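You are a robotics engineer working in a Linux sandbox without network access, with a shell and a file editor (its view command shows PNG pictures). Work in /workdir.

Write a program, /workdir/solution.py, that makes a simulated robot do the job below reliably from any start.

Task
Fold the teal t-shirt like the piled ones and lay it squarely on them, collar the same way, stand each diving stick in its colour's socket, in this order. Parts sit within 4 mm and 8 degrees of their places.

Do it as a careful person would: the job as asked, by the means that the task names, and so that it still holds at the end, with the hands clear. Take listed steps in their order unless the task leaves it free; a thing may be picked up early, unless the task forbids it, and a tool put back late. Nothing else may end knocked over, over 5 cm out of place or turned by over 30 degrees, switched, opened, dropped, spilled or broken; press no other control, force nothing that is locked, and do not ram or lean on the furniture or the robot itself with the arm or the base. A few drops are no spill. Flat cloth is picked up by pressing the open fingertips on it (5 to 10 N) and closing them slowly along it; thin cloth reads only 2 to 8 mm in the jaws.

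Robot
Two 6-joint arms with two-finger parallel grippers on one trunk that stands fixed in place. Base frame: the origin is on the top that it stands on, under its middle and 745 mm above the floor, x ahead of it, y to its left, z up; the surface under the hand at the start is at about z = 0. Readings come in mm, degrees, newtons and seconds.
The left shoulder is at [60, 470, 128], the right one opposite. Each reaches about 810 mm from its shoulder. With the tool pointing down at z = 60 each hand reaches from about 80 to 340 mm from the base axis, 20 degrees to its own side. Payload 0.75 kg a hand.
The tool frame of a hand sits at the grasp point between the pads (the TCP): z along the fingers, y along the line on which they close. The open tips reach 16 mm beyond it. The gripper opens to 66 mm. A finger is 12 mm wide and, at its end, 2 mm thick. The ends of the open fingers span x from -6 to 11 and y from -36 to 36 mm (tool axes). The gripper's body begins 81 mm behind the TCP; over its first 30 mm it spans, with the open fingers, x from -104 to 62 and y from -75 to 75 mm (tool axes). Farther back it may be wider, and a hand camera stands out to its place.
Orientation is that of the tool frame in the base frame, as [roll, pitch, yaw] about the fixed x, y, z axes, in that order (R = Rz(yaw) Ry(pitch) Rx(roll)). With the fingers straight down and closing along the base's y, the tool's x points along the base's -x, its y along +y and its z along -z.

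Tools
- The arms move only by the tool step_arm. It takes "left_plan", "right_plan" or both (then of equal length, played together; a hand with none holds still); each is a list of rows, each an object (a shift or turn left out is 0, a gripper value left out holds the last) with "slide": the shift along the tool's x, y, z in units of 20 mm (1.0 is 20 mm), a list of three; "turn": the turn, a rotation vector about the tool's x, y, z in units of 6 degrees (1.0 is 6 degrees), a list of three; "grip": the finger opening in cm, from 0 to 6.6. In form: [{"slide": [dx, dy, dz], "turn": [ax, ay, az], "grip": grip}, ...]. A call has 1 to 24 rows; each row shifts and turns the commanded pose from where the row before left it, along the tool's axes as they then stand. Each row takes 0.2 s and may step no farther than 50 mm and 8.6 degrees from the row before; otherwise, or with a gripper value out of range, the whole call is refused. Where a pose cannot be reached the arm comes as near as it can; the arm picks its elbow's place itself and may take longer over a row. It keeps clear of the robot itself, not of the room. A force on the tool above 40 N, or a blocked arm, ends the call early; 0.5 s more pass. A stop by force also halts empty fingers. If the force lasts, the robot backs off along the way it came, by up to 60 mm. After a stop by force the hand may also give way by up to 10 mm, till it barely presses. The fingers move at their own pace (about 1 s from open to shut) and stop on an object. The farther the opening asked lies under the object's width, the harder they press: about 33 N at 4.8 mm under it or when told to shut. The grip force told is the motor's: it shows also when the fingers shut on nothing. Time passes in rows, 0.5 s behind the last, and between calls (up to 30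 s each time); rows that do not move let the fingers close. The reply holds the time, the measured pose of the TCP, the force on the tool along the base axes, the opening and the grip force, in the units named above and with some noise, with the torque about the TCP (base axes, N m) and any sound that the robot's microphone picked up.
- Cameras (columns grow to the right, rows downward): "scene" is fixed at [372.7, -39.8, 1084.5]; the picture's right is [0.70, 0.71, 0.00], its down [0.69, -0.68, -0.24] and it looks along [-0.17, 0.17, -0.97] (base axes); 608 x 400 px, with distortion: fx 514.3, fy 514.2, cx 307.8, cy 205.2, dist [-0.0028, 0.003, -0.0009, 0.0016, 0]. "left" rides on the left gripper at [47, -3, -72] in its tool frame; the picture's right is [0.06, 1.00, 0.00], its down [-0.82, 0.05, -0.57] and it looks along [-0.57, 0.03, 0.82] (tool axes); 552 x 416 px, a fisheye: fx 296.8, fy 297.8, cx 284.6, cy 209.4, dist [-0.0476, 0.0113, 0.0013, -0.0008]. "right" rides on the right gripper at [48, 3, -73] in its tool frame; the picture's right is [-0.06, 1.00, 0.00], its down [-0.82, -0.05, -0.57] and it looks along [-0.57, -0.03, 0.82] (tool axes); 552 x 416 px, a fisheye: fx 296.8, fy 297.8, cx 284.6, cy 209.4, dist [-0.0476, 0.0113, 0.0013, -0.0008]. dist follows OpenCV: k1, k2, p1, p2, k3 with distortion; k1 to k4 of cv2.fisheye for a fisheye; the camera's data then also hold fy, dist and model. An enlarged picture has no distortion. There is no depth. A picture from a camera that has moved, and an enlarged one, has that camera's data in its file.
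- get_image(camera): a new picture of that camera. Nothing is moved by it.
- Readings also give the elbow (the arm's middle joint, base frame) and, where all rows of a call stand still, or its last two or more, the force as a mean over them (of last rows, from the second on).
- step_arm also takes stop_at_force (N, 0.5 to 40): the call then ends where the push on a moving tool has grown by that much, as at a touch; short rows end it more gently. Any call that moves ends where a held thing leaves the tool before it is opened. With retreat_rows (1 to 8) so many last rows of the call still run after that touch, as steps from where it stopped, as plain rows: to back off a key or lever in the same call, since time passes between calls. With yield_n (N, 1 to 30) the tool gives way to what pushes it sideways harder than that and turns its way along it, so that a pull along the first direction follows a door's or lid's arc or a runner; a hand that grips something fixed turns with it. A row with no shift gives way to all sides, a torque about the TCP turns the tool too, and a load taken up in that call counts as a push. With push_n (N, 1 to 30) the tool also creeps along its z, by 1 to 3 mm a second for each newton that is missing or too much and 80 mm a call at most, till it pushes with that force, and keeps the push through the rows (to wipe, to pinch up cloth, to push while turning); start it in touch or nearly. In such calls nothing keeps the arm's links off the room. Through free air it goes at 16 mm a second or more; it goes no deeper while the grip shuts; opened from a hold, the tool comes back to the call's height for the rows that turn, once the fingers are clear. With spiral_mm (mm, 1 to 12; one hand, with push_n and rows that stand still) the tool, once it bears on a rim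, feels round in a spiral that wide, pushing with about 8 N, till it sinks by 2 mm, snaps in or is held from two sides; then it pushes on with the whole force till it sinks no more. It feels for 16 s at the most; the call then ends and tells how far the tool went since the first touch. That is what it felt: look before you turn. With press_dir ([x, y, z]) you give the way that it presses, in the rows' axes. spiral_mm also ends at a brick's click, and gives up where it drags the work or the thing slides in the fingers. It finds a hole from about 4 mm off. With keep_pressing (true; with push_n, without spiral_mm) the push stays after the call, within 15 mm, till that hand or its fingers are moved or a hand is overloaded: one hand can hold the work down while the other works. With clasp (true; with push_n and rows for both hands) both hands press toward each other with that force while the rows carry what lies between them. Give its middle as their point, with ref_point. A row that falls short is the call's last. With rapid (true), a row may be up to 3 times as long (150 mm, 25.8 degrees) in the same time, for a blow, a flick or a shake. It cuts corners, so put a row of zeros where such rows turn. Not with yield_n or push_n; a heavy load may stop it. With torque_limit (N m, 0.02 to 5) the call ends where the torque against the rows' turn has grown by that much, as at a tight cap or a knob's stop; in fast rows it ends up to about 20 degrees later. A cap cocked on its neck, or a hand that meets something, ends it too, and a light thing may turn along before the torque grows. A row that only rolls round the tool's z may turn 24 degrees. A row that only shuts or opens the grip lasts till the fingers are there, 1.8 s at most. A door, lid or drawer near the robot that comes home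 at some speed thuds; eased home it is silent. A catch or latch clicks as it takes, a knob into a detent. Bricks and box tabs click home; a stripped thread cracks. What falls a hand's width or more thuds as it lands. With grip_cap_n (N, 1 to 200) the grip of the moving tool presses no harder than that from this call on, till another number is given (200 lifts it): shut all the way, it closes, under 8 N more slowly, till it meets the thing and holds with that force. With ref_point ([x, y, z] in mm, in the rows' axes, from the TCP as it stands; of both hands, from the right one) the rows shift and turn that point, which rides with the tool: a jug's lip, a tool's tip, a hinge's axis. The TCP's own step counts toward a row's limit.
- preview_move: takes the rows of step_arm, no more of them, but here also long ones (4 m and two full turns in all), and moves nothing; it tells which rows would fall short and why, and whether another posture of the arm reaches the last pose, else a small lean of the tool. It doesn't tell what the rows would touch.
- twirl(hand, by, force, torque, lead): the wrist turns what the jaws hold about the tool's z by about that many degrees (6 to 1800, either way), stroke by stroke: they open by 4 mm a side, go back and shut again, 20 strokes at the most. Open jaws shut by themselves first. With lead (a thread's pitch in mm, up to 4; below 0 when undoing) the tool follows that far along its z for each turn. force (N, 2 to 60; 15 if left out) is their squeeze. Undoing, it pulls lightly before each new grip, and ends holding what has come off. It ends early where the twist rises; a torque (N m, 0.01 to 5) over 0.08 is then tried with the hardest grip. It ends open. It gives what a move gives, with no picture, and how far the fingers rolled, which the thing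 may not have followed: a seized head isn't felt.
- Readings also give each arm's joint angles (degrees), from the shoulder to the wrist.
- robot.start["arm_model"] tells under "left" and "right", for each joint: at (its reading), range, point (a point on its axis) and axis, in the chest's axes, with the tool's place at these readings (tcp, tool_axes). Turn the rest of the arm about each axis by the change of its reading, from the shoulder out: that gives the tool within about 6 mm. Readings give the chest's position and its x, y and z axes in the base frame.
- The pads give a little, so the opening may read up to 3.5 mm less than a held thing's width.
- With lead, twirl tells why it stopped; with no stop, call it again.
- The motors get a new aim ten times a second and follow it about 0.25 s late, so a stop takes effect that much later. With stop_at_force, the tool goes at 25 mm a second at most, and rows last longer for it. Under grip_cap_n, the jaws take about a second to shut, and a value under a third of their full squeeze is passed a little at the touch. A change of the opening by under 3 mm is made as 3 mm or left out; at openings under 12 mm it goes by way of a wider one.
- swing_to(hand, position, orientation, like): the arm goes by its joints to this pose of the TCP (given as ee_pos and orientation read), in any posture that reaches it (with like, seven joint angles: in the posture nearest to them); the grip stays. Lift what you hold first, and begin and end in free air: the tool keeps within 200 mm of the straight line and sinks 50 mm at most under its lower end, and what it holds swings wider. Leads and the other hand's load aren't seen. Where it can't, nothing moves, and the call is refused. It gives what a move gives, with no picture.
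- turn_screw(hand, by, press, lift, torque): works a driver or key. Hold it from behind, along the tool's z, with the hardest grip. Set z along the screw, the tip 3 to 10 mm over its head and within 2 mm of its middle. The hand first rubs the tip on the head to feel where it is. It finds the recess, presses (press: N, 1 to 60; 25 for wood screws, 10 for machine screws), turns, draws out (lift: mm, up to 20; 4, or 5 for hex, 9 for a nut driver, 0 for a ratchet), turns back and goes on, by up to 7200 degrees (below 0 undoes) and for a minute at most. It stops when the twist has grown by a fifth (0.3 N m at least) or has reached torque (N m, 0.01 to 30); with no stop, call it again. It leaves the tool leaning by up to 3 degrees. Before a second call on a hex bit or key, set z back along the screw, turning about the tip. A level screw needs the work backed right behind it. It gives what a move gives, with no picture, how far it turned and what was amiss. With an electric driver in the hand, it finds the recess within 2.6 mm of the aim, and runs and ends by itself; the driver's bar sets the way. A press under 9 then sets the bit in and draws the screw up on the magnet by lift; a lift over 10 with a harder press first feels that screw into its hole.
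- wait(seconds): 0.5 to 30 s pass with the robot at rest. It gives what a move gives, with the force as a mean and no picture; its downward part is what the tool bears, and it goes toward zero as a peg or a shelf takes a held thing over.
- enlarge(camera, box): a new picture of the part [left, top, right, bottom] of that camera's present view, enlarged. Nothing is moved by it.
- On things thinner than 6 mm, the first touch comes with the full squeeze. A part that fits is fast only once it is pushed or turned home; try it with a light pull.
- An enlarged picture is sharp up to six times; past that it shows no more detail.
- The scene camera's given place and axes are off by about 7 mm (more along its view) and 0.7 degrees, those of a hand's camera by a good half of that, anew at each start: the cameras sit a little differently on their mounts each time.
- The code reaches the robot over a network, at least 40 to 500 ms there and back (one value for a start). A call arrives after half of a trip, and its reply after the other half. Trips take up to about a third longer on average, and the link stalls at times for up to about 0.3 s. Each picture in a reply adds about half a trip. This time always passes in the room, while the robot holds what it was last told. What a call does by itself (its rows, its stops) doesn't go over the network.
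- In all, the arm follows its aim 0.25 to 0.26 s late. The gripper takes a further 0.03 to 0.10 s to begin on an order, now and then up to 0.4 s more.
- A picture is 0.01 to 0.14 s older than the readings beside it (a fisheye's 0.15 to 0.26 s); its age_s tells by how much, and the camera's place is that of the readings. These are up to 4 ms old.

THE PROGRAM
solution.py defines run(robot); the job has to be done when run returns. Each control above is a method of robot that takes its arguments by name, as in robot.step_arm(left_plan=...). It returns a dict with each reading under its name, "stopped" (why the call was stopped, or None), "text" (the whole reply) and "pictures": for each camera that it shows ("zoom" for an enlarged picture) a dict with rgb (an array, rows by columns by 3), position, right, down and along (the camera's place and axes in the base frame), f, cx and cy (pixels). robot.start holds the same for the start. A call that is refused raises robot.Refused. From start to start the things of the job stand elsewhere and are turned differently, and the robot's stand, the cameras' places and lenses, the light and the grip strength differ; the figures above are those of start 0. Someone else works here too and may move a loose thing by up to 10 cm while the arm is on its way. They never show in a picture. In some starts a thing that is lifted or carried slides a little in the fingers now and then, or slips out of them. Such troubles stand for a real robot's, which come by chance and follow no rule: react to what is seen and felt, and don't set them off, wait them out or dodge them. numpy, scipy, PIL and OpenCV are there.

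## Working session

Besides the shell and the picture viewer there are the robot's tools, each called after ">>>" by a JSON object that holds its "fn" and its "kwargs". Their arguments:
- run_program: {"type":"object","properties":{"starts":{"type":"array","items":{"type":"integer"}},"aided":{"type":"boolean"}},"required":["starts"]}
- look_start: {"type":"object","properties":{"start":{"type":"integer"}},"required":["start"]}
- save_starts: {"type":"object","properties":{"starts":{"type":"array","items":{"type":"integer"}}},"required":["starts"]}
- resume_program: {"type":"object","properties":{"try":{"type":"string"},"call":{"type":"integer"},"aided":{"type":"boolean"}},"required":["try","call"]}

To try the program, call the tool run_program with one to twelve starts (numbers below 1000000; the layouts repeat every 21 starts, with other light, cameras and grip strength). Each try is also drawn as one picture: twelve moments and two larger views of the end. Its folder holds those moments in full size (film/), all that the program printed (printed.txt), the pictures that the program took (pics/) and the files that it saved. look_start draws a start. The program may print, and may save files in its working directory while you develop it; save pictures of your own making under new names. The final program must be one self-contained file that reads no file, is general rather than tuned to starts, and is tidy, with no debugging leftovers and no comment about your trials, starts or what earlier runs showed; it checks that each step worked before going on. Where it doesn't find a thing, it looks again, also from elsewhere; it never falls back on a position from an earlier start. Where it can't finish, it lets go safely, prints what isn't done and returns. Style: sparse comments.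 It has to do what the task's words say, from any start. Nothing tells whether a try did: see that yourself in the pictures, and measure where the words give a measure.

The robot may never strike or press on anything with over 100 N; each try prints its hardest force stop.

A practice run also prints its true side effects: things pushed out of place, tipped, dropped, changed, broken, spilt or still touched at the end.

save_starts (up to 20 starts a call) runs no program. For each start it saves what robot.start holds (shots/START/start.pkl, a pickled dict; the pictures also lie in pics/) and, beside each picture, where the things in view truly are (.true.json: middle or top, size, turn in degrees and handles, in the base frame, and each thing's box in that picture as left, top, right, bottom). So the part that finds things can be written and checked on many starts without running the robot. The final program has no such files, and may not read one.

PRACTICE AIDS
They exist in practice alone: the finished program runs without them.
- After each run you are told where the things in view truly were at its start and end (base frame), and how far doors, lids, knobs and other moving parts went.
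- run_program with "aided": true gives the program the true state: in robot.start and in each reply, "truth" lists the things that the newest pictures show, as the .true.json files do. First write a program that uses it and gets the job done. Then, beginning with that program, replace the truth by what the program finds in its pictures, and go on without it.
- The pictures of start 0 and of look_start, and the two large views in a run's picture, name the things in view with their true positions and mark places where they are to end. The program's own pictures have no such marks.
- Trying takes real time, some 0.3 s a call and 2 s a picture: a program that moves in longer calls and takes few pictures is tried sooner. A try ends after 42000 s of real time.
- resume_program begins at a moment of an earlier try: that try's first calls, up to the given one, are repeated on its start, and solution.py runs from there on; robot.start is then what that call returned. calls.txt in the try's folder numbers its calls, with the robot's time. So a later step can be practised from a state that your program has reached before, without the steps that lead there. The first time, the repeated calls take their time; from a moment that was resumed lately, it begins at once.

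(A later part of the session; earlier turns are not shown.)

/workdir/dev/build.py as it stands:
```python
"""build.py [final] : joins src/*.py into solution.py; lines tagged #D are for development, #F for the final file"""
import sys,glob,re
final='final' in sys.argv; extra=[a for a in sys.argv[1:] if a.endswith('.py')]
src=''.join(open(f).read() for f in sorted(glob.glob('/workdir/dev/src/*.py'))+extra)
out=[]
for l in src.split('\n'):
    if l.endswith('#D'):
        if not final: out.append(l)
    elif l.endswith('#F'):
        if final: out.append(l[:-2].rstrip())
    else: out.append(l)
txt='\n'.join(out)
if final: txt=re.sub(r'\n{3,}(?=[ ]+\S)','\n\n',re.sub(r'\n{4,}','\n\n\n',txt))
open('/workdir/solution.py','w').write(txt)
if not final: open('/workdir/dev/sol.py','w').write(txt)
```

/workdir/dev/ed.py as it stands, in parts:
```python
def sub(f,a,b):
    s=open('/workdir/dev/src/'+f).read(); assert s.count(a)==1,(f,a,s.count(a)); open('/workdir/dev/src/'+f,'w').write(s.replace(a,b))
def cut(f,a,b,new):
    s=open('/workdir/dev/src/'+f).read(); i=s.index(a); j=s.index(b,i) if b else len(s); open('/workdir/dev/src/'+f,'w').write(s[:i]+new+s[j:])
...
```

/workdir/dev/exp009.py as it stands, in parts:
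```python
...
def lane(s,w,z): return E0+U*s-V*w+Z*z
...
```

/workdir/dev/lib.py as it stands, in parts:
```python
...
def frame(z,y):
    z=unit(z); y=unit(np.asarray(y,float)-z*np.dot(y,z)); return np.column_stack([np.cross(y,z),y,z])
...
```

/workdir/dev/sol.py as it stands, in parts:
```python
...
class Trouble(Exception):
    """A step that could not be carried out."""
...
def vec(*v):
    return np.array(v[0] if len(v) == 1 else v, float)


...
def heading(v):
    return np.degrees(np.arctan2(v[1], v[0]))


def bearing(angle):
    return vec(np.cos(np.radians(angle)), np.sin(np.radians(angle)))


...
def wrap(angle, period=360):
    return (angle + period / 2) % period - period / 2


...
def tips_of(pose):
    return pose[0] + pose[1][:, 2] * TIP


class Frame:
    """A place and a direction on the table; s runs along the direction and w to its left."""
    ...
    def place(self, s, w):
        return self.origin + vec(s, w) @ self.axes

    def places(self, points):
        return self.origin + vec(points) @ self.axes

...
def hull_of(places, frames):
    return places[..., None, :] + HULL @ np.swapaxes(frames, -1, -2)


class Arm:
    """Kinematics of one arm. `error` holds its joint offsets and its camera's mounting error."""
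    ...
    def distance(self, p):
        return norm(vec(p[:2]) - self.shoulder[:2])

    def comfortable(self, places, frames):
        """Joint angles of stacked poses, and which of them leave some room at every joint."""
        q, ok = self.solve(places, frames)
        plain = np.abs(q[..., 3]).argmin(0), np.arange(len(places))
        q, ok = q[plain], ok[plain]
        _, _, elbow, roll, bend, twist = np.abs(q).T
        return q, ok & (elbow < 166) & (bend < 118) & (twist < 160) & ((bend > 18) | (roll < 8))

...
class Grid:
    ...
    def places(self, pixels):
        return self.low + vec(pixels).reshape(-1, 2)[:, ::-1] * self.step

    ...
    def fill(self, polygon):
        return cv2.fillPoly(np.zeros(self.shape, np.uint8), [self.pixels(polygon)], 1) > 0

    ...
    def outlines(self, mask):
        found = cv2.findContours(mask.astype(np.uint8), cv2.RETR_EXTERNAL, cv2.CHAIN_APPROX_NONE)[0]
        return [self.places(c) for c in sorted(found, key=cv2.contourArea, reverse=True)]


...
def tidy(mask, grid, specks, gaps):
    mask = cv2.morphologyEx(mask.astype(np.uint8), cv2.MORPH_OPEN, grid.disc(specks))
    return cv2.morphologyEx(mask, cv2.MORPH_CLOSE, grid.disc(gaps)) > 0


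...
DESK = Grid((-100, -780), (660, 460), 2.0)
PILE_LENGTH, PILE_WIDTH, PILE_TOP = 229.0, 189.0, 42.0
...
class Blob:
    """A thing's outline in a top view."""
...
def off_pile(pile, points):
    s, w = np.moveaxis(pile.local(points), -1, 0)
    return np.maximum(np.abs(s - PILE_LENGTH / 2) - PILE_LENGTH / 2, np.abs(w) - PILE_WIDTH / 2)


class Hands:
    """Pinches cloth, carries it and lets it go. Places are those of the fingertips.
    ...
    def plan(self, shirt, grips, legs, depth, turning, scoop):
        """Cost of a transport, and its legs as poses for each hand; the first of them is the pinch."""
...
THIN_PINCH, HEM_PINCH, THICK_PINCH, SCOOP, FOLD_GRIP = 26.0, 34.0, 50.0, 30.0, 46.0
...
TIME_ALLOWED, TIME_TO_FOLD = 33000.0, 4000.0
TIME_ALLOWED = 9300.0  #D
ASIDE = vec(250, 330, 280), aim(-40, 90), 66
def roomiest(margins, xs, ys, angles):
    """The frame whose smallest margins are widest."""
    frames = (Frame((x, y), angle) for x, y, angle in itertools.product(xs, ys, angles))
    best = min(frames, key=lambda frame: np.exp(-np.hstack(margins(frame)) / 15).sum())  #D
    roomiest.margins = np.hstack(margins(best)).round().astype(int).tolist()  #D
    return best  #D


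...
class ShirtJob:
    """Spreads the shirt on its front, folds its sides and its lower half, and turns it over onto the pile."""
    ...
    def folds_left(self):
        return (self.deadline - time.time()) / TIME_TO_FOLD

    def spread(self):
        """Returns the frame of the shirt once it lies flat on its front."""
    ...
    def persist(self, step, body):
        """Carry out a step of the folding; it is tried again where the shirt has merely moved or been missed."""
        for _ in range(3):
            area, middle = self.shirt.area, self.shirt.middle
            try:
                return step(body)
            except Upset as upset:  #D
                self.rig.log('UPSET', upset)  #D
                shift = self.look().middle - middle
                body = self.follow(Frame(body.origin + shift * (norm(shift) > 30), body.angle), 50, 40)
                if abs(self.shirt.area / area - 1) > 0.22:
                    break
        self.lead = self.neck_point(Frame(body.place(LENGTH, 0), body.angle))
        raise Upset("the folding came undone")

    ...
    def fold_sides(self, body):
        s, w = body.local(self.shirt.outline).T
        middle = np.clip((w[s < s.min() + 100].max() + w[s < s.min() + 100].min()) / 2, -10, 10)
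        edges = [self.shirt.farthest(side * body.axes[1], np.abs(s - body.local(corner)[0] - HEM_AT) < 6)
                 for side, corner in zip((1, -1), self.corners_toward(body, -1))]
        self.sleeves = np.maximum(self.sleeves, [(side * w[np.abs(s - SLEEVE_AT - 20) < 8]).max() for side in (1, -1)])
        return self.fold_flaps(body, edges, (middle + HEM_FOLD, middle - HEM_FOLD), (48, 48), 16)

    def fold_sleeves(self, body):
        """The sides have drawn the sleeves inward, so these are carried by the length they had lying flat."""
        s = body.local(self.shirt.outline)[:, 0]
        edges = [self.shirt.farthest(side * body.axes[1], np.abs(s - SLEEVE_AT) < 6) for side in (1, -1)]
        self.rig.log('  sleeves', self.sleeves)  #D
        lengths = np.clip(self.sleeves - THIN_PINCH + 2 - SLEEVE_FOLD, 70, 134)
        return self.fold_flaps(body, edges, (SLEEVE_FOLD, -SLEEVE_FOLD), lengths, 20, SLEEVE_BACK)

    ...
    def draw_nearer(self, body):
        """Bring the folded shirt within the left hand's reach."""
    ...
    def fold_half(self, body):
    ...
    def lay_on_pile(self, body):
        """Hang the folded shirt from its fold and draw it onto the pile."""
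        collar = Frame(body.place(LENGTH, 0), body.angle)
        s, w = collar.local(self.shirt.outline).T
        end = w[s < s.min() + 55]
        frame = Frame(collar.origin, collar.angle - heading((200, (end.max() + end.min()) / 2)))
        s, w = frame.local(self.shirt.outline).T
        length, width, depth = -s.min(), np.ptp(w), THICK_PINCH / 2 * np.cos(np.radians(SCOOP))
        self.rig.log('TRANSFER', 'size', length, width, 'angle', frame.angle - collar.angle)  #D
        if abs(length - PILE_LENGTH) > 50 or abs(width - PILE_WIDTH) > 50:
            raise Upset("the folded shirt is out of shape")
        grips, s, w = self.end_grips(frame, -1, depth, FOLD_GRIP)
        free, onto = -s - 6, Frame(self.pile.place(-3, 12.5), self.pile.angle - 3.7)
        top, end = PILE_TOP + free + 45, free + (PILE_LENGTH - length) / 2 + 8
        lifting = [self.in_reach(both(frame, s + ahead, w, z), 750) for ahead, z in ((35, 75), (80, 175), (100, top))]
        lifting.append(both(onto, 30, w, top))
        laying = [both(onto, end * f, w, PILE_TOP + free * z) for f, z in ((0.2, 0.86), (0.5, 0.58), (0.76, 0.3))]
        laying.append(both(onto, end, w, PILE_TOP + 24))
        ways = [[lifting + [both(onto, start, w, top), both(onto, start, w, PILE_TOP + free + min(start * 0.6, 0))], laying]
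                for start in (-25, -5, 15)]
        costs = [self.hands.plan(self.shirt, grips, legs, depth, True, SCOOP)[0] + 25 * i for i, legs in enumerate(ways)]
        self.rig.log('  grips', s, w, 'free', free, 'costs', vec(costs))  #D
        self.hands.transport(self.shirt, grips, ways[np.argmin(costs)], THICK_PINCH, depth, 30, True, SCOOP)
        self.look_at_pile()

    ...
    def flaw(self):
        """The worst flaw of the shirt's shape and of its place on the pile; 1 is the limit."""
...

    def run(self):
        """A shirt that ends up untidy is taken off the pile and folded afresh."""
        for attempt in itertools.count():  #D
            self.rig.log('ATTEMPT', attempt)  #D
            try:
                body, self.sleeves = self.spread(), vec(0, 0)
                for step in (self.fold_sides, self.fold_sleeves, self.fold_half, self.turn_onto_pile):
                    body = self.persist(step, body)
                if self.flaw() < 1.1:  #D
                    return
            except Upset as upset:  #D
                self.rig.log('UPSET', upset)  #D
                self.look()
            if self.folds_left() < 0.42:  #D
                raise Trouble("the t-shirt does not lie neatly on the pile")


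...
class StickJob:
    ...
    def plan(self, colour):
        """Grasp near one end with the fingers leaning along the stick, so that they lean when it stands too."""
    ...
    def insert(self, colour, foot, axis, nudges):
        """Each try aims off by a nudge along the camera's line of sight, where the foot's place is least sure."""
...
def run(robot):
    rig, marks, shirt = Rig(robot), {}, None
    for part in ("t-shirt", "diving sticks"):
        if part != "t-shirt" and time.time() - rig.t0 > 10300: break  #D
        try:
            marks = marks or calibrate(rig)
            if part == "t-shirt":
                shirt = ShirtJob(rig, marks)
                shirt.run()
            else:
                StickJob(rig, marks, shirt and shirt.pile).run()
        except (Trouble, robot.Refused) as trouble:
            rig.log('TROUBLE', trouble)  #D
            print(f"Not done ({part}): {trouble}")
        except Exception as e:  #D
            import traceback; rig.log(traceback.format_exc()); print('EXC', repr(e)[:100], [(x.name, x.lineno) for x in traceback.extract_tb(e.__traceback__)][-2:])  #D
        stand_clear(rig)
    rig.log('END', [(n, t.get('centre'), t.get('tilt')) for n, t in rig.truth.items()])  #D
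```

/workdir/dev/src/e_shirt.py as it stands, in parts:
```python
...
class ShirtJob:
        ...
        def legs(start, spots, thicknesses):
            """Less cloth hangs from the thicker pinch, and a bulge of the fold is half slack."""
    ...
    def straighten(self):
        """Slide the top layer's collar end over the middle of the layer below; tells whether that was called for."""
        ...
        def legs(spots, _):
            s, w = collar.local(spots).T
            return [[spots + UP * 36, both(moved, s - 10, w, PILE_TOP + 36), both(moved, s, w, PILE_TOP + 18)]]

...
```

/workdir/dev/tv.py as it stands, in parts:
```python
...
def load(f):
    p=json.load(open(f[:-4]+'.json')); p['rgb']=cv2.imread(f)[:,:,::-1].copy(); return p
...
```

```bash
cd /workdir/dev; cat src/d_cloth.py
```

```text
# ---------------------------------------------------------------- handling cloth

DIPS = (-10, 5, 20, 30, 38, 44, 50, 56, 62, 70, 80, 90, 100, 110, 125, 140, 155, 170)
LOOSE = vec(list(itertools.product(range(-60, 61, 15), DIPS, range(-80, 81, 20))))
LOOSE_FRAMES = vec([aim(twist, dip) @ spin("x", side) for twist, dip, side in LOOSE])
SQUARE = vec(list(itertools.product((-50, -30, -16, -8, 0, 8, 16, 30, 50), DIPS, range(-60, 61, 10))))
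SQUARE_FRAMES = vec([spin("z", twist) @ spin("x", side) @ aim(0, dip) for twist, dip, side in SQUARE])

# How a fold is handled: the fingers lean by scoop at the pinch, so that one of them gets under a thick edge;
# they lean back by trail at the end, and once open they go on by comb to flatten what they held.
Manner = namedtuple("Manner", "scoop trail comb")
TURNING, SCOOPING, SLIDING = Manner(0, 40, 35), Manner(28, 40, 35), Manner(0, 0, 18)


class Upset(Trouble):
    """The cloth has slipped, or is not where it was seen."""


def off_pile(pile, points):
    s, w = np.moveaxis(pile.local(points), -1, 0)
    return np.maximum(np.abs(s - PILE_LENGTH / 2) - PILE_LENGTH / 2, np.abs(w) - PILE_WIDTH / 2)


class Hands:
    """Pinches cloth, carries it and lets it go. Places are those of the fingertips.

    A grip is a point of the cloth's edge and the direction along which the fingers are to close.
    """

    def __init__(self, rig, pile, refuge, table_end):
        self.rig, self.pile, self.refuge, self.table_end, self.alarms = rig, pile, refuge, table_end, 0

    def spot(self, shirt, edge, depth):
        """Where to pinch: that far inside the edge, clear of the pile's side and of the table's end."""
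        depth = min(depth, shirt.depths.max())
        places, deeper = DESK.xy[shirt.depths >= depth], shirt.depths[shirt.depths >= depth] - depth
        cost = (norm(places - edge, axis=1) + 1.5 * deeper + 120 * (np.abs(off_pile(self.pile, places) - 4) < 18)
                + 60 * (places[:, 0] > self.table_end - 14))
        p = places[(cost < cost.min() + 3) & (norm(places - places[cost.argmin()], axis=1) < 18)].mean(0)
        return at(p, PILE_TOP * (off_pile(self.pile, p) < 0))

    def attitudes(self, hand, path, azimuths, partner=None, sides=None, first=None):
        """Cost and tool frames of the smoothest clear way along a path that begins with a pinch.

        Given sides (the sideways lean at the pinch and at the end), the fingers keep square to the edge they hold.
        """
        arm, steps, total, before = self.rig.arms[hand], [], None, None
        leans, lattice = (SQUARE, SQUARE_FRAMES) if sides else (LOOSE, LOOSE_FRAMES)
        scoop, trail = sides or (0, 0)
        for i, tips in enumerate(path):
            frames = spin("z", azimuths[i]) @ lattice
            places = tips - frames[..., 2] * TIP
            q, ok = arm.comfortable(places, frames)
            hull = hull_of(places, frames)
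            gaps = [arm.room(places, frames) - 8, (hull[..., 2] - PILE_TOP * (off_pile(self.pile, hull) < 12)).min(1)]
            if partner is not None:
                gaps.append((((tips + partner[i]) / 2 - hull) @ unit(partner[i] - tips)).min(1) * 1.5 + 6)
            side, slack = (scoop, 1 + abs(scoop) / 10) if not i else (trail, 12) if sides and i == len(path) - 1 else (0, 40)
            cost = ((((leans - (0, 90, side)) / (25, 45, slack)) ** 2).sum(1) + 200 * ~ok
                    + 100 * (gaps[0] < 0) + 100 * (gaps[1] < 10) + (np.maximum(22 - vec(gaps), 0) ** 2).sum(0) / 30
                    + np.maximum(42 - q[:, 2], 0) ** 2 / 40 + (np.abs(q[:, 4]) < 18) * (np.abs(q[:, 5]) > 75) * (6 if i else 30))
            if sides:
                cost += np.minimum(leans[:, 0] ** 2 / 9, 40) / (10 if i else 1)
            if not i:
                above, usable = arm.comfortable(places - frames[..., 2] * 40 + UP * 45, frames)
                cost += 30 * ~usable + np.clip(np.abs(above - q)[:, 3:].max(1) - 20, 0, 40) ** 2 / 50
                cost += 0 if first is None else 1e4 * ((frames - first) ** 2).sum((1, 2))
            keep = np.argsort(cost)[:400]
            state = np.c_[q[keep, 3:] / 35, frames[keep].reshape(-1, 9) * 2]
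            sums = total[:, None] + cdist(before, state, "sqeuclidean") if i else np.zeros((1, len(keep)))
            steps.append((frames[keep], sums.argmin(0)))
            total, before = sums.min(0) + cost[keep], state
        chosen, k = [], total.argmin()
        for frames, links in reversed(steps):
            chosen.insert(0, frames[k])
            k = links[k]
        return total.min(), chosen

    def gets_at(self, hand, place, closing):
        return min(self.attitudes(hand, [place + UP * 6], [closing + flip])[0] for flip in (90, -90)) < 100

    def spots(self, shirt, grips, depth):
        return vec([self.spot(shirt, edge, depth) for edge, _ in grips.values()])

    def plan(self, grips, spots, legs, manner, held=None):
        """Cost of a transport, and its legs as poses for each hand; the first of them is the pinch."""
        path, ends = [spots + UP * (6 + 0.4 * manner.scoop if manner else 6)], [0, 1]
        for leg in legs:
            for point in vec(leg).reshape(len(leg), -1, 3):
                path += list(np.linspace(path[-1], point, int(norm(point - path[-1], axis=1).max() / 70) + 2)[1:])
            ends.append(len(path))
        path = vec(path)
        path[1:, :, 2] = np.maximum(path[1:, :, 2], (PILE_TOP + 14) * (off_pile(self.pile, path[1:]) < 25))
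        line, poses, total = heading((path[:, 0] - path[:, -1]).T), {}, 0
        for k, (hand, (_, closing)) in enumerate(grips.items()):
            partner = path[:, 1 - k] if len(grips) > 1 else None
            cost, frames = min((self.attitudes(hand, path[:, k], closing + 90 * flip + line - line[0], partner,
                                               manner and (-flip * manner.scoop, flip * manner.trail), held and held[hand])
                                for flip in (1, -1)), key=lambda option: option[0])
            poses[hand], total = [by_tips(p, frame) for p, frame in zip(path[:, k], frames)], total + cost
            angles = lambda f, a: [round(np.degrees(np.arcsin(x))) for x in (f[:2, 1] @ bearing(a + 90), -f[:2, 2] @ bearing(a + 90), f[:2, 2] @ bearing(a))]  #D
            self.rig.log('  plan', hand, 'cost', cost, 'far', round(self.rig.arms[hand].distance(path[0, k])), 'twist,lean,fwd', angles(frames[0], closing), angles(frames[-1], closing + line[-1] - line[0]))  #D
        return total, [{hand: poses[hand][i:j] for hand in poses} for i, j in zip(ends, ends[1:])]

    def transport(self, shirt, grips, legs, opening, depth, stride, manner=None):
        """Pinch, follow each leg's waypoints (a place for each hand), and let go.

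        The legs may be a function of the pinches' places and thicknesses; they then follow what was really pinched.
        """
        rig, spots = self.rig, self.spots(shirt, grips, depth)
        way = legs(spots, 0) if callable(legs) else legs
        first, *stages = self.plan(grips, spots, way, manner)[1]
        frames = {hand: poses[0][1] for hand, poses in first.items()}
        self.pinch(shirt, grips, frames, opening, depth, 6.7 * (manner is SCOOPING))
        if callable(legs):
            spots[:, :2] = [rig.tips(hand)[:2] for hand in grips]
            way = legs(spots, vec([rig.width(hand) for hand in grips]))
            stages = self.plan(grips, spots, way, manner, frames)[1][1:]
        for i, stage in enumerate(stages):
            self.carry({h: [(p + UP * 5 * (i == 0), f) for p, f in poses] for h, poses in stage.items()},
                       stride=stride, rest=3 * (stage is not stages[-1]))
            if manner or stage is stages[-1]:
                rig.settle(6, 1, **{hand: poses[-1] for hand, poses in stage.items()})
                rig.log('   goal', *[tips_of(p[-1]) for p in stage.values()], 'off', *[rig.tips(h) - tips_of(p[-1]) for h, p in stage.items()])  #D
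                if manner is SCOOPING: rig.peek()  #D
        onward = unit(at(vec(way[-1][-1]).reshape(-1, 3)[0] - vec(way[-1][0]).reshape(-1, 3)[0], 0))
        self.release(list(grips), opening * 0.75, onward * manner.comb if manner else 0)

    def pinch(self, shirt, grips, frames, opening, depth, thickness=0.0):
        rig, seen = self.rig, {}

        def lowered(hand, cloth):
            frame = frames[hand]
            height = 2 + np.abs(frame[2]) @ (9, opening / 2, 0)
            return by_tips(self.spot(cloth, grips[hand][0], depth) + UP * height, frame)

        if not all(rig.arms[hand].reaches(lowered(hand, shirt)) for hand in grips):
            raise Upset("the cloth lies out of reach")
        for hand in sorted(grips, reverse=True):
            p, frame = lowered(hand, shirt)
            rig.move(**{hand: (p - frame[:, 2] * 40 + UP * 45, frame, opening)}, rest=1)
            seen[hand] = revised(shirt, rig.look(hand), shirt.height)
            rig.log('  hover', hand, rig.joints(hand)[3:], 'edge off', seen[hand].depth(grips[hand][0]), 'shift', (lowered(hand, seen[hand])[0] - p)[:2])  #D
            if seen[hand].depth(grips[hand][0]) > 26 or norm((lowered(hand, seen[hand])[0] - p)[:2]) > 34:
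                self.alarms += 1
                if self.alarms < 3:
                    self.withdraw(list(seen))
                    raise Upset("the shirt has been moved")
                seen[hand] = shirt
        empty, self.alarms = list(grips), 0
        for share in (1, 0.9, 0):
            poses = {hand: lowered(hand, seen[hand]) for hand in empty}
            rig.move(**{h: [(p + at(-50 * frame[2, 1] * frame[:, 1], 25), frame, opening), (p, frame)]
                        for h, (p, frame) in poses.items()})
            if any(norm(rig.pose(h)[0] - p) > 35 for h, (p, _) in poses.items()):
                rig.state('astray', poses)  #D
                break
            for hand, (p, _) in poses.items():
                rig.log('   want', hand, tips_of(poses[hand]), 'at', rig.tips(hand))  #D
                self.close_on(hand, p, opening)
            empty = [hand for hand in empty if not self.holds(hand) or rig.width(hand) < thickness * share]
            if not empty:
                return
            wider = min(14, 60 - opening)
            depth, opening = depth + wider / 2, opening + wider
            rig.grip(empty, opening, 1)
            rig.move(**{hand: (rig.pose(hand)[0] + UP * 30, frames[hand]) for hand in empty})
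        self.release(list(grips), opening)
        raise Upset("the fingers did not take the cloth")

    def close_on(self, hand, goal, opening):
        """Press the open fingertips on the cloth and close them along it."""
        rig = self.rig
        here, frame = rig.pose(hand)
        off = at(goal - here, 0)
        rows = [row(frame.T @ off * min(1, 15 / (norm(off) + 1e-9)))] + [row()] * (4 + int(abs(here[2] - goal[2]) / 6))
        sinking = -frame[2] * abs(frame[2, 1]) * opening / 12
        rows += [row(sinking + ((-1) ** i, 0, 0), opening=opening * i / 4) for i in (3, 2, 1, 0)]
        done = rig.step({hand: rows}, push_n=6, press_dir=(frame.T @ -UP).tolist())
        rig.state('shut', [hand])  #D
        if not done or rig.last[hand + "_grasp_force"] < (3 if rig.width(hand) < 5.5 else 6.5):
            rig.grip([hand], 0, 1)
            rig.state('shut again', [hand])  #D
        for _ in range(2):
            if rig.last[hand + "_grasp_force"] < 6.5 and 0.9 < rig.width(hand) < 5.5:
                rig.step({hand: [row((1, 0, 0), opening=rig.width(hand)), row((-1, 0, 0), opening=0)]})
                rig.state('shut anew', [hand])  #D

    def holds(self, hand):
        return 0.9 < self.rig.width(hand) < 17

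    def carry(self, poses, **options):
        done = self.rig.move(**poses, **options)
        self.rig.state('carried', poses)  #D
        if not done or not all(self.holds(hand) for hand in poses):
            self.put_down(list(poses))
            raise Upset("the shirt slipped out of the fingers")

    def put_down(self, hands):
        """Lay what still hangs from a hand on the free part of the table, with the held corner drawn out."""
        rig, holding = self.rig, [hand for hand in hands if self.holds(hand)][-1:]
        self.release([hand for hand in hands if hand not in holding], 40)
        for hand in holding:
            if rig.tips(hand)[2] > 150:
                rig.move(**{h: park(rig, h) for h in hands if h != hand})
                self.lay_at_refuge(hand, rig.tips(hand)[2] + 60)
            self.release([hand], 40)

    def lay_at_refuge(self, hand, height):
        """Returns the place where the held corner comes to lie."""
        arm, poses = self.rig.arms[hand], []
        toward, distance = arm.toward(self.refuge), arm.distance(self.refuge)
        for ahead, z, dip in ((60, height, 25), (20, 160, 40), (-110, 45, 55)):
            out = min(distance + ahead, np.sqrt(765 ** 2 - (z - arm.shoulder[2]) ** 2))
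            poses.append(by_tips(at(arm.shoulder[:2] + bearing(toward) * out, z), aim(toward, dip)))
        self.rig.move(**{hand: poses})
        return self.rig.tips(hand)[:2]

    def release(self, hands, opening, onward=0):
        if hands:
            self.rig.grip(hands, opening, 1)
            self.withdraw(hands, onward)

    def withdraw(self, hands, onward=0):
        away = {}
        for hand in hands:
            p, frame = self.rig.pose(hand)
            if self.rig.arms[hand].room(p + onward, frame) > 0:
                p = p + onward
            back = p - frame[:, 2] * 25 + UP * 25
            away[hand] = [(p, frame), (back, frame), (at(back - frame[:, 2] * 30, max(back[2] + 40, 160)), frame, 66)]
        self.rig.move(**away, stride=32)
```

```bash
cd /workdir/dev; cat h.py; cat hh.sh; cat fake3.py; cat ed.py
```

```text
"""h.py [half] [v] K.. : plan the transfer (or half fold) for a synthetic package"""
import sys,os,pickle,json; sys.path.insert(0,'/workdir/dev')
import sol; from sol import *
class R:
    def __init__(s,start): s.arms={h:Arm(h,start) for h in('left','right')}; s.truth={}
    def log(s,*a): pass
def blob(poly):
    o=DESK.outlines(DESK.fill(poly))[0]; b=Blob(o,np.zeros((*DESK.shape,3),np.float32),np.ones(DESK.shape,bool)); b.height=0; return b
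sym=lambda h:h+[(s,-w) for s,w in h[::-1]]; neck=[(419,60),(428,49),(420,35),(413,20),(411,0.1)]
def job(k):
    start=pickle.load(open(f'/workdir/shots/{k}/start.pkl','rb'))
    T={t['name']:t for c in('scene','left','right') for t in json.load(open(f'/workdir/shots/{k}/pics/000_{c}.true.json'))['things']}
    j=ShirtJob.__new__(ShirtJob); j.rig=R(start); j.left,j.right=j.rig.arms['left'],j.rig.arms['right']
    t=T['folded white t-shirt']; a=wrap(t['yaw']-90); j.pile=Frame(vec(t['centre'][:2])-bearing(a)*114.5,a)
    j.sticks=vec([vec(t['centre'][:2])+(0,d) for n,t in T.items() if 'diving' in n for d in(-60,0,60)]); j.edge=510 if k in(3,17,20) else 564
    f=f'/tmp/lane{k}.pkl'
    if os.path.exists(f): j.lane=Frame(*pickle.load(open(f,'rb')))
    else:
        j.lane=roomiest(j.lane_margins, range(90, 240, 10), range(-440, -100, 10), range(0, 31, 3)); pickle.dump((j.lane.origin,j.lane.angle),open(f,'wb'))
    j.hands=Hands(j.rig,j.pile,j.lane.place(270,40),j.edge); j.look_at_pile=lambda:None
    return j
def nearer(j,body,shape):
    j.shirt=blob(body.places(shape)); old=j.hands.transport
    def look(*a):
        import inspect; m=[x.frame.f_locals['moved'] for x in inspect.stack() if x.function=='draw_nearer'][0]; j.shirt=blob(m.places(shape))
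    j.hands.transport=lambda *a,**k:None; j.look=look; j.follow=lambda b,*a:b
    body=j.draw_nearer(body); j.hands.transport=old; j.look=lambda *a:None; return body
def go(k,half,verbose,W=85):
    j=job(k); body=Frame(j.lane.origin,j.lane.angle)
    body=nearer(j,body,sym([(0,75),(200,W),(405,W)]+neck))
    if not half: body=nearer(j,body,sym([(203,W),(405,W)]+neck))
    def transport(shirt,grips,legs,opening,depth,stride,turning=False,scoop=0.0,**kw):
        t=time.time(); cost,st=j.hands.plan(shirt,grips,legs,depth,turning,scoop,**kw); out=[]
        P={h:[p for s in st for p in s[h]] for h in grips}; line=unit(at(vec([tips_of(p) for p in P['left']])[0]-tips_of(P['right'][0]),0))
        lines=[heading(tips_of(a)-tips_of(b)) for a,b in zip(P['left'],P['right'])]
        box=hull_of(np.zeros(3),np.eye(3))
        gap=min(cdist(hull_of(*a),hull_of(*b)).min() for a,b in zip(P['left'],P['right']))
        for h in grips:
            az=[grips[h][1]+90+l-lines[0] for l in lines]
            tw=[np.degrees(np.arcsin(f[:2,1]@bearing(a))) for (p,f),a in zip(P[h],az)]
            ln=[np.degrees(np.arcsin(-f[:2,2]@bearing(a))) for (p,f),a in zip(P[h],az)]
            fw=[np.degrees(np.arcsin(f[:2,2]@bearing(a-90))) for (p,f),a in zip(P[h],az)]
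            ok=[j.rig.arms[h].comfortable(p[None],f[None]) for p,f in P[h]]; bad=sum(not o[1][0] for o in ok)
            lows=[(hull_of(p,f)[:,2]-PILE_TOP*(off_pile(j.pile,hull_of(p,f))<12)).min() for p,f in P[h]]; low=min(lows)
            I=lambda v:' '.join(f'{x:3.0f}' for x in v)
            if verbose: out.append(f'\n  {h} far {j.rig.arms[h].distance(P[h][0][0]):.0f} q0 {I(ok[0][0][0])} cam.y {P[h][0][1][1,0]:.1f} bad {bad} low {low:.0f}\n   twist {I(tw)}\n   lean  {I(ln)}\n   fwd   {I(fw)}\n   low   {I(lows)}')
            else: out.append(f'| {h[0]} far {j.rig.arms[h].distance(P[h][0][0]):3.0f} tw0 {tw[0]:3.0f} twmax {max(map(abs,tw)):3.0f} lean {ln[0]:3.0f} [{min(ln):3.0f} {max(ln):3.0f}] end {ln[-1]:3.0f} fwd {fw[0]:3.0f}/{fw[-1]:3.0f} bad {bad} low {low:3.0f}')
        print(f'{k:2d} body {body.angle:3.0f} cost {cost:4.0f} gap {gap:3.0f}',*out,flush=True)
    j.hands.transport=transport
    try: j.fold_half(body) if half else j.lay_on_pile(body)
    except Upset as u: print(k,'UPSET',u)
if __name__=='__main__':
    for k in [int(a) for a in sys.argv[1:] if a.isdigit()] or range(21): go(k,'half' in sys.argv,'v' in sys.argv)
python h.py $* 0 1 2 3 4 5 6 7 8 9 10 > /tmp/h0.txt &  python h.py $* 11 12 13 14 15 16 17 18 19 20 > /tmp/h1.txt; wait; cat /tmp/h0.txt /tmp/h1.txt
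"""fake3.py K.. : dry run of the whole job with a staged polygon for the cloth"""
import sys,os,inspect; sys.path.insert(0,'/workdir/dev')
import sol; from sol import *
from fake2 import Fake
def go(k):
    d=f'/tmp/fake_start{k}'; os.system(f'rm -rf {d}'); os.makedirs(d); os.chdir(d); f=Fake(k); f.start['truth']=[]
    t=f.T['teal t-shirt']; c=vec(t['centre'][:2]); F=Frame(c,heading(vec(t['neck'][:2])-c))
    f.poly=F.places([(135,0),(60,80),(-60,100),(-120,60),(-120,-30),(-60,-80),(70,-70)]); f.cloth=lambda s:s.poly; f.folds=0
    sym=lambda h:h+[(s,-w) for s,w in h[::-1]]; neck=[(401,60),(410,49),(402,35),(395,20),(393,0.1)]
    def release(self,hands,opening,*a):
        st={x.function:x.frame for x in inspect.stack()}; job=st['run'].f_locals['shirt']
        if 'draw_out' in st: f.done=False; f.folds=0
        if 'draw_out' in st and hands==['left']: f.poly=Frame(job.rig.tips('left'),job.left.toward(job.rig.tips('left'))+180).places([(15,0),(-90,60),(-200,100),(-260,60),(-260,-30),(-200,-80),(-80,-50)])
        elif 'draw_out' in st: f.poly=job.bed.places([(15,0),(-200,65),(-410,75),(-440,-10),(-280,-55),(-275,-105),(-45,-50)])
        elif "lay_by_diagonal" in st: f.poly=job.slant.places([(-22,0),(425,0),(440,170),(360,220),(330,160),(95,259)])
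        elif "fetch" in st: L=st["fetch"].f_locals; i=np.argmin(norm(f.poly-L["hem"][0],axis=1)); f.poly[i]=L["to"]+L["outward"]*12; f.poly[0]=f.poly[i]+unit(f.poly[0]-f.poly[i])*min(298,norm(f.poly[0]-f.poly[i]))
        elif 'lay_by_hem' in st: f.poly=Frame(job.lane.place(18,0),job.lane.angle).places(sym([(-18,150),(230,150),(221,192),(320,230),(357,150)]+neck))
        elif 'fold_in' in st:
            f.folds+=1; hem=f.folds>=2; sl=f.folds>=4
            if f.folds%2==0: f.poly=Frame(job.lane.place(18,0),job.lane.angle).places(sym([(-18,72 if hem else 150)]+([(387,88)] if sl else [(230,150),(221,192),(320,230),(357,150)])+neck))
        elif 'draw_nearer' in st: L=st['draw_nearer'].f_locals; f.poly=L['moved'].places(L['body'].local(f.poly))
        elif 'fold_half' in st: b=st['fold_half'].f_locals['body']; f.poly=Frame(b.place(18,0),b.angle).places(sym([(190,88),(387,88)]+neck))
        elif 'lay_on_pile' in st: f.poly=job.pile.places([(414-s,w) for s,w in sym([(188,92),(387,88)]+neck)]); f.done=True; f.sun=job.pile.place(150,0)
        old(self,hands,opening,*a)
    Hands.release=release; sol.face_up=lambda s:getattr(f,'done',False); StickJob.still_there=lambda *a:True
    gi=f.get_image; f.get_image=lambda camera:{'pictures':gi(camera)['pictures']}
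    if 'sticks' not in sys.argv: StickJob.run=lambda s:None
    else: ShirtJob.run=lambda s:None; f.cloth=None; ShirtJob.look=lambda s,x=None:type('B',(),{'views':[]})
    sol.run(f); print(k,'end',f.c['t'],getattr(f,'done',0),flush=True)
old=Hands.release
if __name__=='__main__':
    for k in [int(a) for a in sys.argv[1:] if a.isdigit()]: go(k)
def sub(f,a,b):
    s=open('/workdir/dev/src/'+f).read(); assert s.count(a)==1,(f,a,s.count(a)); open('/workdir/dev/src/'+f,'w').write(s.replace(a,b))
def cut(f,a,b,new):
    s=open('/workdir/dev/src/'+f).read(); i=s.index(a); j=s.index(b,i) if b else len(s); open('/workdir/dev/src/'+f,'w').write(s[:i]+new+s[j:])
A,B,C,D,E,F,Z='a_core.py b_marks.py c_sight.py d_cloth.py e_shirt.py f_sticks.py z_main.py'.split()
```

```bash
cd /workdir/dev; cat > /tmp/p.py <<'EOF'
import sys; sys.path.insert(0,'/workdir/dev')
from ed import *
cut(E,'    def run(self):\n        """A shirt that ends up',None,'''    def tidy(self):
        """Tells whether the shirt lies neatly on the pile, if need be after straightening it."""
        limit = 1.04 + 0.26 / max(self.folds_left(), 1)
        limit = 0.8  #D
        for _ in range(2):
            if self.flaw() < limit:
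                return True
            if self.folds_left() < 0.02: return True  #D
            if not self.straighten():
                return False
        return self.flaw() < limit

    def run(self):
        """A shirt that ends up untidy is taken off the pile and folded afresh."""
        while True:
            self.rig.log('ATTEMPT')  #D
            try:
                body, self.sleeves = self.spread(), vec(0, 0)
                for step in (self.fold_sides, self.fold_sleeves, self.fold_half, self.turn_onto_pile):
                    body = self.persist(step, body)
                if self.tidy():
                    return
            except Upset as upset:  #D
                self.rig.log('UPSET', upset)  #D
            except Upset:  #F
                self.look()
            if TUNING or self.folds_left() < 0.7:  #D
            if self.folds_left() < 0.7:  #F
                raise Trouble("the t-shirt does not lie neatly on the pile")
''')
sub(E,'TIME_ALLOWED = 9300.0  #D','''TIME_ALLOWED, TUNING = 6500.0, True  #D
import os  #D
if TUNING and 'start' in os.getcwd(): FOLD_GRIP = (48.0, 60.0)[int(os.getcwd().split('start')[-1]) % 2]  #D''')
sub(E,"self.rig.log('TRANSFER', 'size'","self.rig.log('VARIANT', FOLD_GRIP)  #D\n        self.rig.log('TRANSFER', 'size'")
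sub(E,'''        for _ in range(3):
            area, middle''','''        for _ in range(3):
            if TUNING and self.folds_left() < 0: raise Trouble('time')  #D
            area, middle''')
sub(Z,'if part != "t-shirt" and time.time() - rig.t0 > 10300: break','if part != "t-shirt" and TUNING: break')
EOF
python /tmp/p.py; python build.py; cat > h.py <<'EOF'
"""h.py [half|in|str] [v] K.. : plan the transfer (or half fold, side folds, straightening) for a synthetic package"""
import sys,os,pickle,json; sys.path.insert(0,'/workdir/dev')
import sol; from sol import *
class R:
    def __init__(s,start): s.arms={h:Arm(h,start) for h in('left','right')}; s.truth={}
    def log(s,*a): pass
def blob(poly,height=0):
    o=DESK.outlines(DESK.fill(poly))[0]; b=Blob(o,np.zeros((*DESK.shape,3),np.float32),np.ones(DESK.shape,bool)); b.height=height; return b
sym=lambda h:h+[(s,-w) for s,w in h[::-1]]; neck=[(419,60),(428,49),(420,35),(413,20),(411,0.1)]
def job(k):
    start=pickle.load(open(f'/workdir/shots/{k}/start.pkl','rb'))
    T={t['name']:t for c in('scene','left','right') for t in json.load(open(f'/workdir/shots/{k}/pics/000_{c}.true.json'))['things']}
    j=ShirtJob.__new__(ShirtJob); j.rig=R(start); j.left,j.right=j.rig.arms['left'],j.rig.arms['right']
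    t=T['folded white t-shirt']; a=wrap(t['yaw']-90); j.pile=Frame(vec(t['centre'][:2])-bearing(a)*114.5,a)
    j.sticks=vec([vec(t['centre'][:2])+(0,d) for n,t in T.items() if 'diving' in n for d in(-60,0,60)]); j.edge=510 if k in(3,17,20) else 564
    f=f'/tmp/lane{k}.pkl'
    if os.path.exists(f): j.lane=Frame(*pickle.load(open(f,'rb')))
    else:
        j.lane=roomiest(j.lane_margins, range(90, 240, 10), range(-440, -100, 10), range(0, 31, 3)); pickle.dump((j.lane.origin,j.lane.angle),open(f,'wb'))
    j.hands=Hands(j.rig,j.pile,j.lane.place(270,40),j.edge); j.look_at_pile=lambda:None
    return j
def nearer(j,body,shape):
    j.shirt=blob(body.places(shape)); old=j.hands.transport
    def look(*a):
        import inspect; m=[x.frame.f_locals['moved'] for x in inspect.stack() if x.function=='draw_nearer'][0]; j.shirt=blob(m.places(shape))
    j.hands.transport=lambda *a,**k:None; j.look=look; j.follow=lambda b,*a:b
    body=j.draw_nearer(body); j.hands.transport=old; j.look=lambda *a:None; return body
def go(k,mode,verbose,W=85):
    j=job(k); body=Frame(j.lane.origin,j.lane.angle)
    if mode in('half','tr'): body=nearer(j,body,sym([(0,75),(200,W),(405,W)]+neck))
    if mode=='tr': body=nearer(j,body,sym([(203,W),(405,W)]+neck))
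    def transport(shirt,grips,legs,opening,depth,stride,manner=None):
        spots=j.hands.spots(shirt,grips,depth); way=legs(spots,0) if callable(legs) else legs
        cost,st=j.hands.plan(grips,spots,way,manner); out=[]
        P={h:[p for s in st for p in s[h]] for h in grips}
        two=len(P)>1; n=len(P['right'])
        lines=[heading(tips_of(a)-tips_of(b)) for a,b in zip(P['left'],P['right'])] if two else [0]*n
        gap=min(cdist(hull_of(*a),hull_of(*b)).min() for a,b in zip(P['left'],P['right'])) if two else 0
        for h in grips:
            az=[grips[h][1]+90+l-lines[0] for l in lines]
            tw=[np.degrees(np.arcsin(f[:2,1]@bearing(a))) for (p,f),a in zip(P[h],az)]
            ln=[np.degrees(np.arcsin(-f[:2,2]@bearing(a))) for (p,f),a in zip(P[h],az)]
            fw=[np.degrees(np.arcsin(f[:2,2]@bearing(a-90))) for (p,f),a in zip(P[h],az)]
            ok=[j.rig.arms[h].comfortable(p[None],f[None]) for p,f in P[h]]; bad=sum(not o[1][0] for o in ok)
            lows=[(hull_of(p,f)[:,2]-PILE_TOP*(off_pile(j.pile,hull_of(p,f))<12)).min() for p,f in P[h]]; low=min(lows)
            room=min(float(j.rig.arms[h].room(p,f)) for p,f in P[h])
            I=lambda v:' '.join(f'{x:3.0f}' for x in v)
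            if verbose: out.append(f'\n  {h} far {j.rig.arms[h].distance(P[h][0][0]):.0f} q0 {I(ok[0][0][0])} cam.y {P[h][0][1][1,0]:.1f} bad {bad} low {low:.0f}\n   twist {I(tw)}\n   lean  {I(ln)}\n   fwd   {I(fw)}\n   low   {I(lows)}')
            else: out.append(f'| {h[0]} far {j.rig.arms[h].distance(P[h][0][0]):3.0f} tw0 {tw[0]:3.0f} twmax {max(map(abs,tw)):3.0f} lean {ln[0]:3.0f} [{min(ln):3.0f} {max(ln):3.0f}] end {ln[-1]:3.0f} fwd {fw[0]:3.0f}/{fw[-1]:3.0f} bad {bad} low {low:3.0f} room {room:3.0f}')
        print(f'{k:2d} b{body.angle:3.0f} cost {cost:4.0f} gap {gap:3.0f}',*out,flush=True)
    j.hands.transport=transport
    try:
        if mode=='half': j.fold_half(body)
        elif mode=='tr': j.lay_on_pile(body)
        elif mode=='in':
            j.shirt=blob(body.places(sym([(0,150),(248,150),(239,192),(338,230),(375,150)]+neck))); j.sleeves=vec(0,0); j.look=lambda *a:None; j.follow=lambda b,*a:b
            j.fold_sides(body); j.fold_sleeves(body)
        else:
            for sk in(-25,25):
                j.shirt=blob(j.pile.places([(414-s,w+sk*(s-188)/226) for s,w in sym([(188,92),(387,88)]+[(s-14,w) for s,w in neck])]),PILE_TOP+12)
                j.collar_on_pile=lambda:Frame(j.pile.place(0,sk),j.pile.angle+180-sk/4)
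                if not j.straighten(): print(k,'no straighten')
    except Upset as u: print(k,'UPSET',u)
if __name__=='__main__':
    mode=([m for m in('half','in','str') if m in sys.argv]+['tr'])[0]
    for k in [int(a) for a in sys.argv[1:] if a.isdigit()] or range(21): go(k,mode,'v' in sys.argv)
EOF
time sh hh.sh
```

```text
 0 b  0 cost   64 gap  46 | l far 629 tw0   0 twmax   0 lean  35 [ 20  50] end  20 fwd  16/-28 bad 0 low  26 room  56 | r far 365 tw0  -8 twmax   8 lean -36 [-40 -34] end -34 fwd  12/-32 bad 0 low  21 room  32
 1 b  6 cost   60 gap  40 | l far 678 tw0   8 twmax   8 lean  23 [ 17  61] end  20 fwd  16/-37 bad 0 low  18 room  75 | r far 382 tw0   0 twmax   8 lean -20 [-35 -20] end -20 fwd  19/-28 bad 0 low  35 room  28
 2 b  8 cost  190 gap  18 | l far 706 tw0   8 twmax   8 lean  31 [ 31  70] end  34 fwd  21/-24 bad 0 low  -3 room  47 | r far 322 tw0   0 twmax   0 lean -34 [-34 -34] end -34 fwd  16/-24 bad 0 low  28 room  41
 3 b  0 cost   56 gap  32 | l far 673 tw0   0 twmax   0 lean  34 [ 34  52] end  34 fwd  24/-24 bad 0 low  21 room  94 | r far 353 tw0   0 twmax   0 lean -40 [-40 -34] end -34 fwd  15/-32 bad 0 low  21 room  33
 4 b  0 cost   59 gap  32 | l far 641 tw0   0 twmax   0 lean  34 [ 34  46] end  34 fwd  24/-24 bad 0 low  21 room 118 | r far 364 tw0   0 twmax   0 lean -34 [-34 -34] end -34 fwd  16/-32 bad 0 low  28 room  28
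 5 b 24 cost   37 gap  47 | l far 654 tw0   0 twmax   0 lean  34 [ 34  52] end  34 fwd  24/-24 bad 0 low  21 room  65 | r far 392 tw0   0 twmax   0 lean -20 [-50 -20] end -50 fwd  28/-19 bad 0 low  23 room  28
 6 b 18 cost   57 gap  24 | l far 719 tw0   0 twmax   0 lean  40 [ 34  60] end  34 fwd  23/-24 bad 0 low  18 room 101 | r far 372 tw0   0 twmax   0 lean -34 [-34 -34] end -34 fwd  16/-24 bad 0 low  28 room  30
 7 b  0 cost   53 gap  32 | l far 667 tw0   0 twmax   7 lean  34 [ 34  55] end  34 fwd  24/-24 bad 0 low  21 room 127 | r far 365 tw0   0 twmax   0 lean -40 [-40 -34] end -34 fwd  15/-24 bad 0 low  25 room  27
 8 b  0 cost   53 gap  32 | l far 641 tw0   0 twmax   0 lean  34 [ 34  52] end  34 fwd  24/-24 bad 0 low  21 room 140 | r far 363 tw0   0 twmax   0 lean -34 [-34 -34] end -34 fwd  16/-24 bad 0 low  28 room  28
 9 b  9 cost   84 gap  15 | l far 688 tw0   0 twmax   0 lean  28 [ 28  60] end  34 fwd   9/-24 bad 0 low  11 room  32 | r far 321 tw0   0 twmax   0 lean -34 [-34 -34] end -34 fwd  16/-24 bad 0 low  28 room  40
10 b 15 cost  176 gap  43 | l far 710 tw0  -0 twmax   0 lean  34 [ 34  70] end  34 fwd  16/-32 bad 0 low  -3 room  31 | r far 340 tw0  -0 twmax   0 lean -20 [-20 -20] end -20 fwd  19/-28 bad 0 low  35 room 144
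11 b  0 cost   64 gap  43 | l far 641 tw0   0 twmax   7 lean  34 [ 34  48] end  34 fwd  24/-24 bad 0 low  21 room  87 | r far 364 tw0   0 twmax  26 lean -35 [-55 -20] end -55 fwd  16/  6 bad 0 low  23 room  42
12 b 13 cost  184 gap  46 | l far 713 tw0  -0 twmax   4 lean  34 [ 33  70] end  34 fwd  16/-32 bad 0 low  -3 room  24 | r far 349 tw0  -0 twmax   0 lean -20 [-20 -20] end -20 fwd  19/-28 bad 0 low  35 room 125
13 b  0 cost   69 gap  32 | l far 641 tw0   0 twmax   0 lean  34 [ 34  52] end  34 fwd  24/-24 bad 0 low  21 room  95 | r far 364 tw0   0 twmax   4 lean -34 [-34 -33] end -34 fwd  16/-32 bad 0 low  28 room  25
14 b  0 cost   50 gap  42 | l far 655 tw0   0 twmax   0 lean  34 [ 34  52] end  34 fwd  24/-24 bad 0 low  21 room 135 | r far 368 tw0   8 twmax   8 lean -23 [-35 -18] end -35 fwd  16/-24 bad 0 low  35 room  46
15 b  0 cost   52 gap  32 | l far 640 tw0   0 twmax   0 lean  34 [ 34  52] end  34 fwd  24/-24 bad 0 low  21 room 144 | r far 363 tw0   0 twmax   0 lean -34 [-40 -34] end -40 fwd  16/-23 bad 0 low  25 room  43
16 b 17 cost   61 gap  29 | l far 719 tw0   0 twmax   0 lean  46 [ 34  70] end  34 fwd  20/-24 bad 0 low  14 room  63 | r far 258 tw0   0 twmax   0 lean -28 [-34 -28] end -34 fwd  18/-24 bad 0 low  31 room  27
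17 b  0 cost   98 gap  32 | l far 623 tw0   0 twmax   0 lean  34 [ 34  46] end  34 fwd  24/-24 bad 0 low  21 room  46 | r far 356 tw0  -8 twmax   8 lean -42 [-42 -28] end -34 fwd  10/-32 bad 0 low  25 room  16
18 b 24 cost   60 gap  27 | l far 686 tw0   0 twmax   0 lean  34 [ 34  60] end  34 fwd  24/-24 bad 0 low  21 room 123 | r far 385 tw0  -0 twmax   0 lean -34 [-34 -34] end -34 fwd  16/-32 bad 0 low  28 room  24
19 b 24 cost   37 gap  47 | l far 694 tw0   0 twmax   0 lean  40 [ 34  60] end  34 fwd  23/-24 bad 0 low  18 room  30 | r far 377 tw0   0 twmax   7 lean -20 [-24 -20] end -24 fwd  28/-25 bad 0 low  28 room  54
20 b  0 cost   66 gap  32 | l far 623 tw0   0 twmax   0 lean  34 [ 34  46] end  34 fwd  24/-24 bad 0 low  21 room  34 | r far 356 tw0  -8 twmax   8 lean -42 [-50 -34] end -50 fwd  10/-14 bad 0 low  22 room  24
real	1m0.007s
user	1m50.115s
sys	0m1.570s
```

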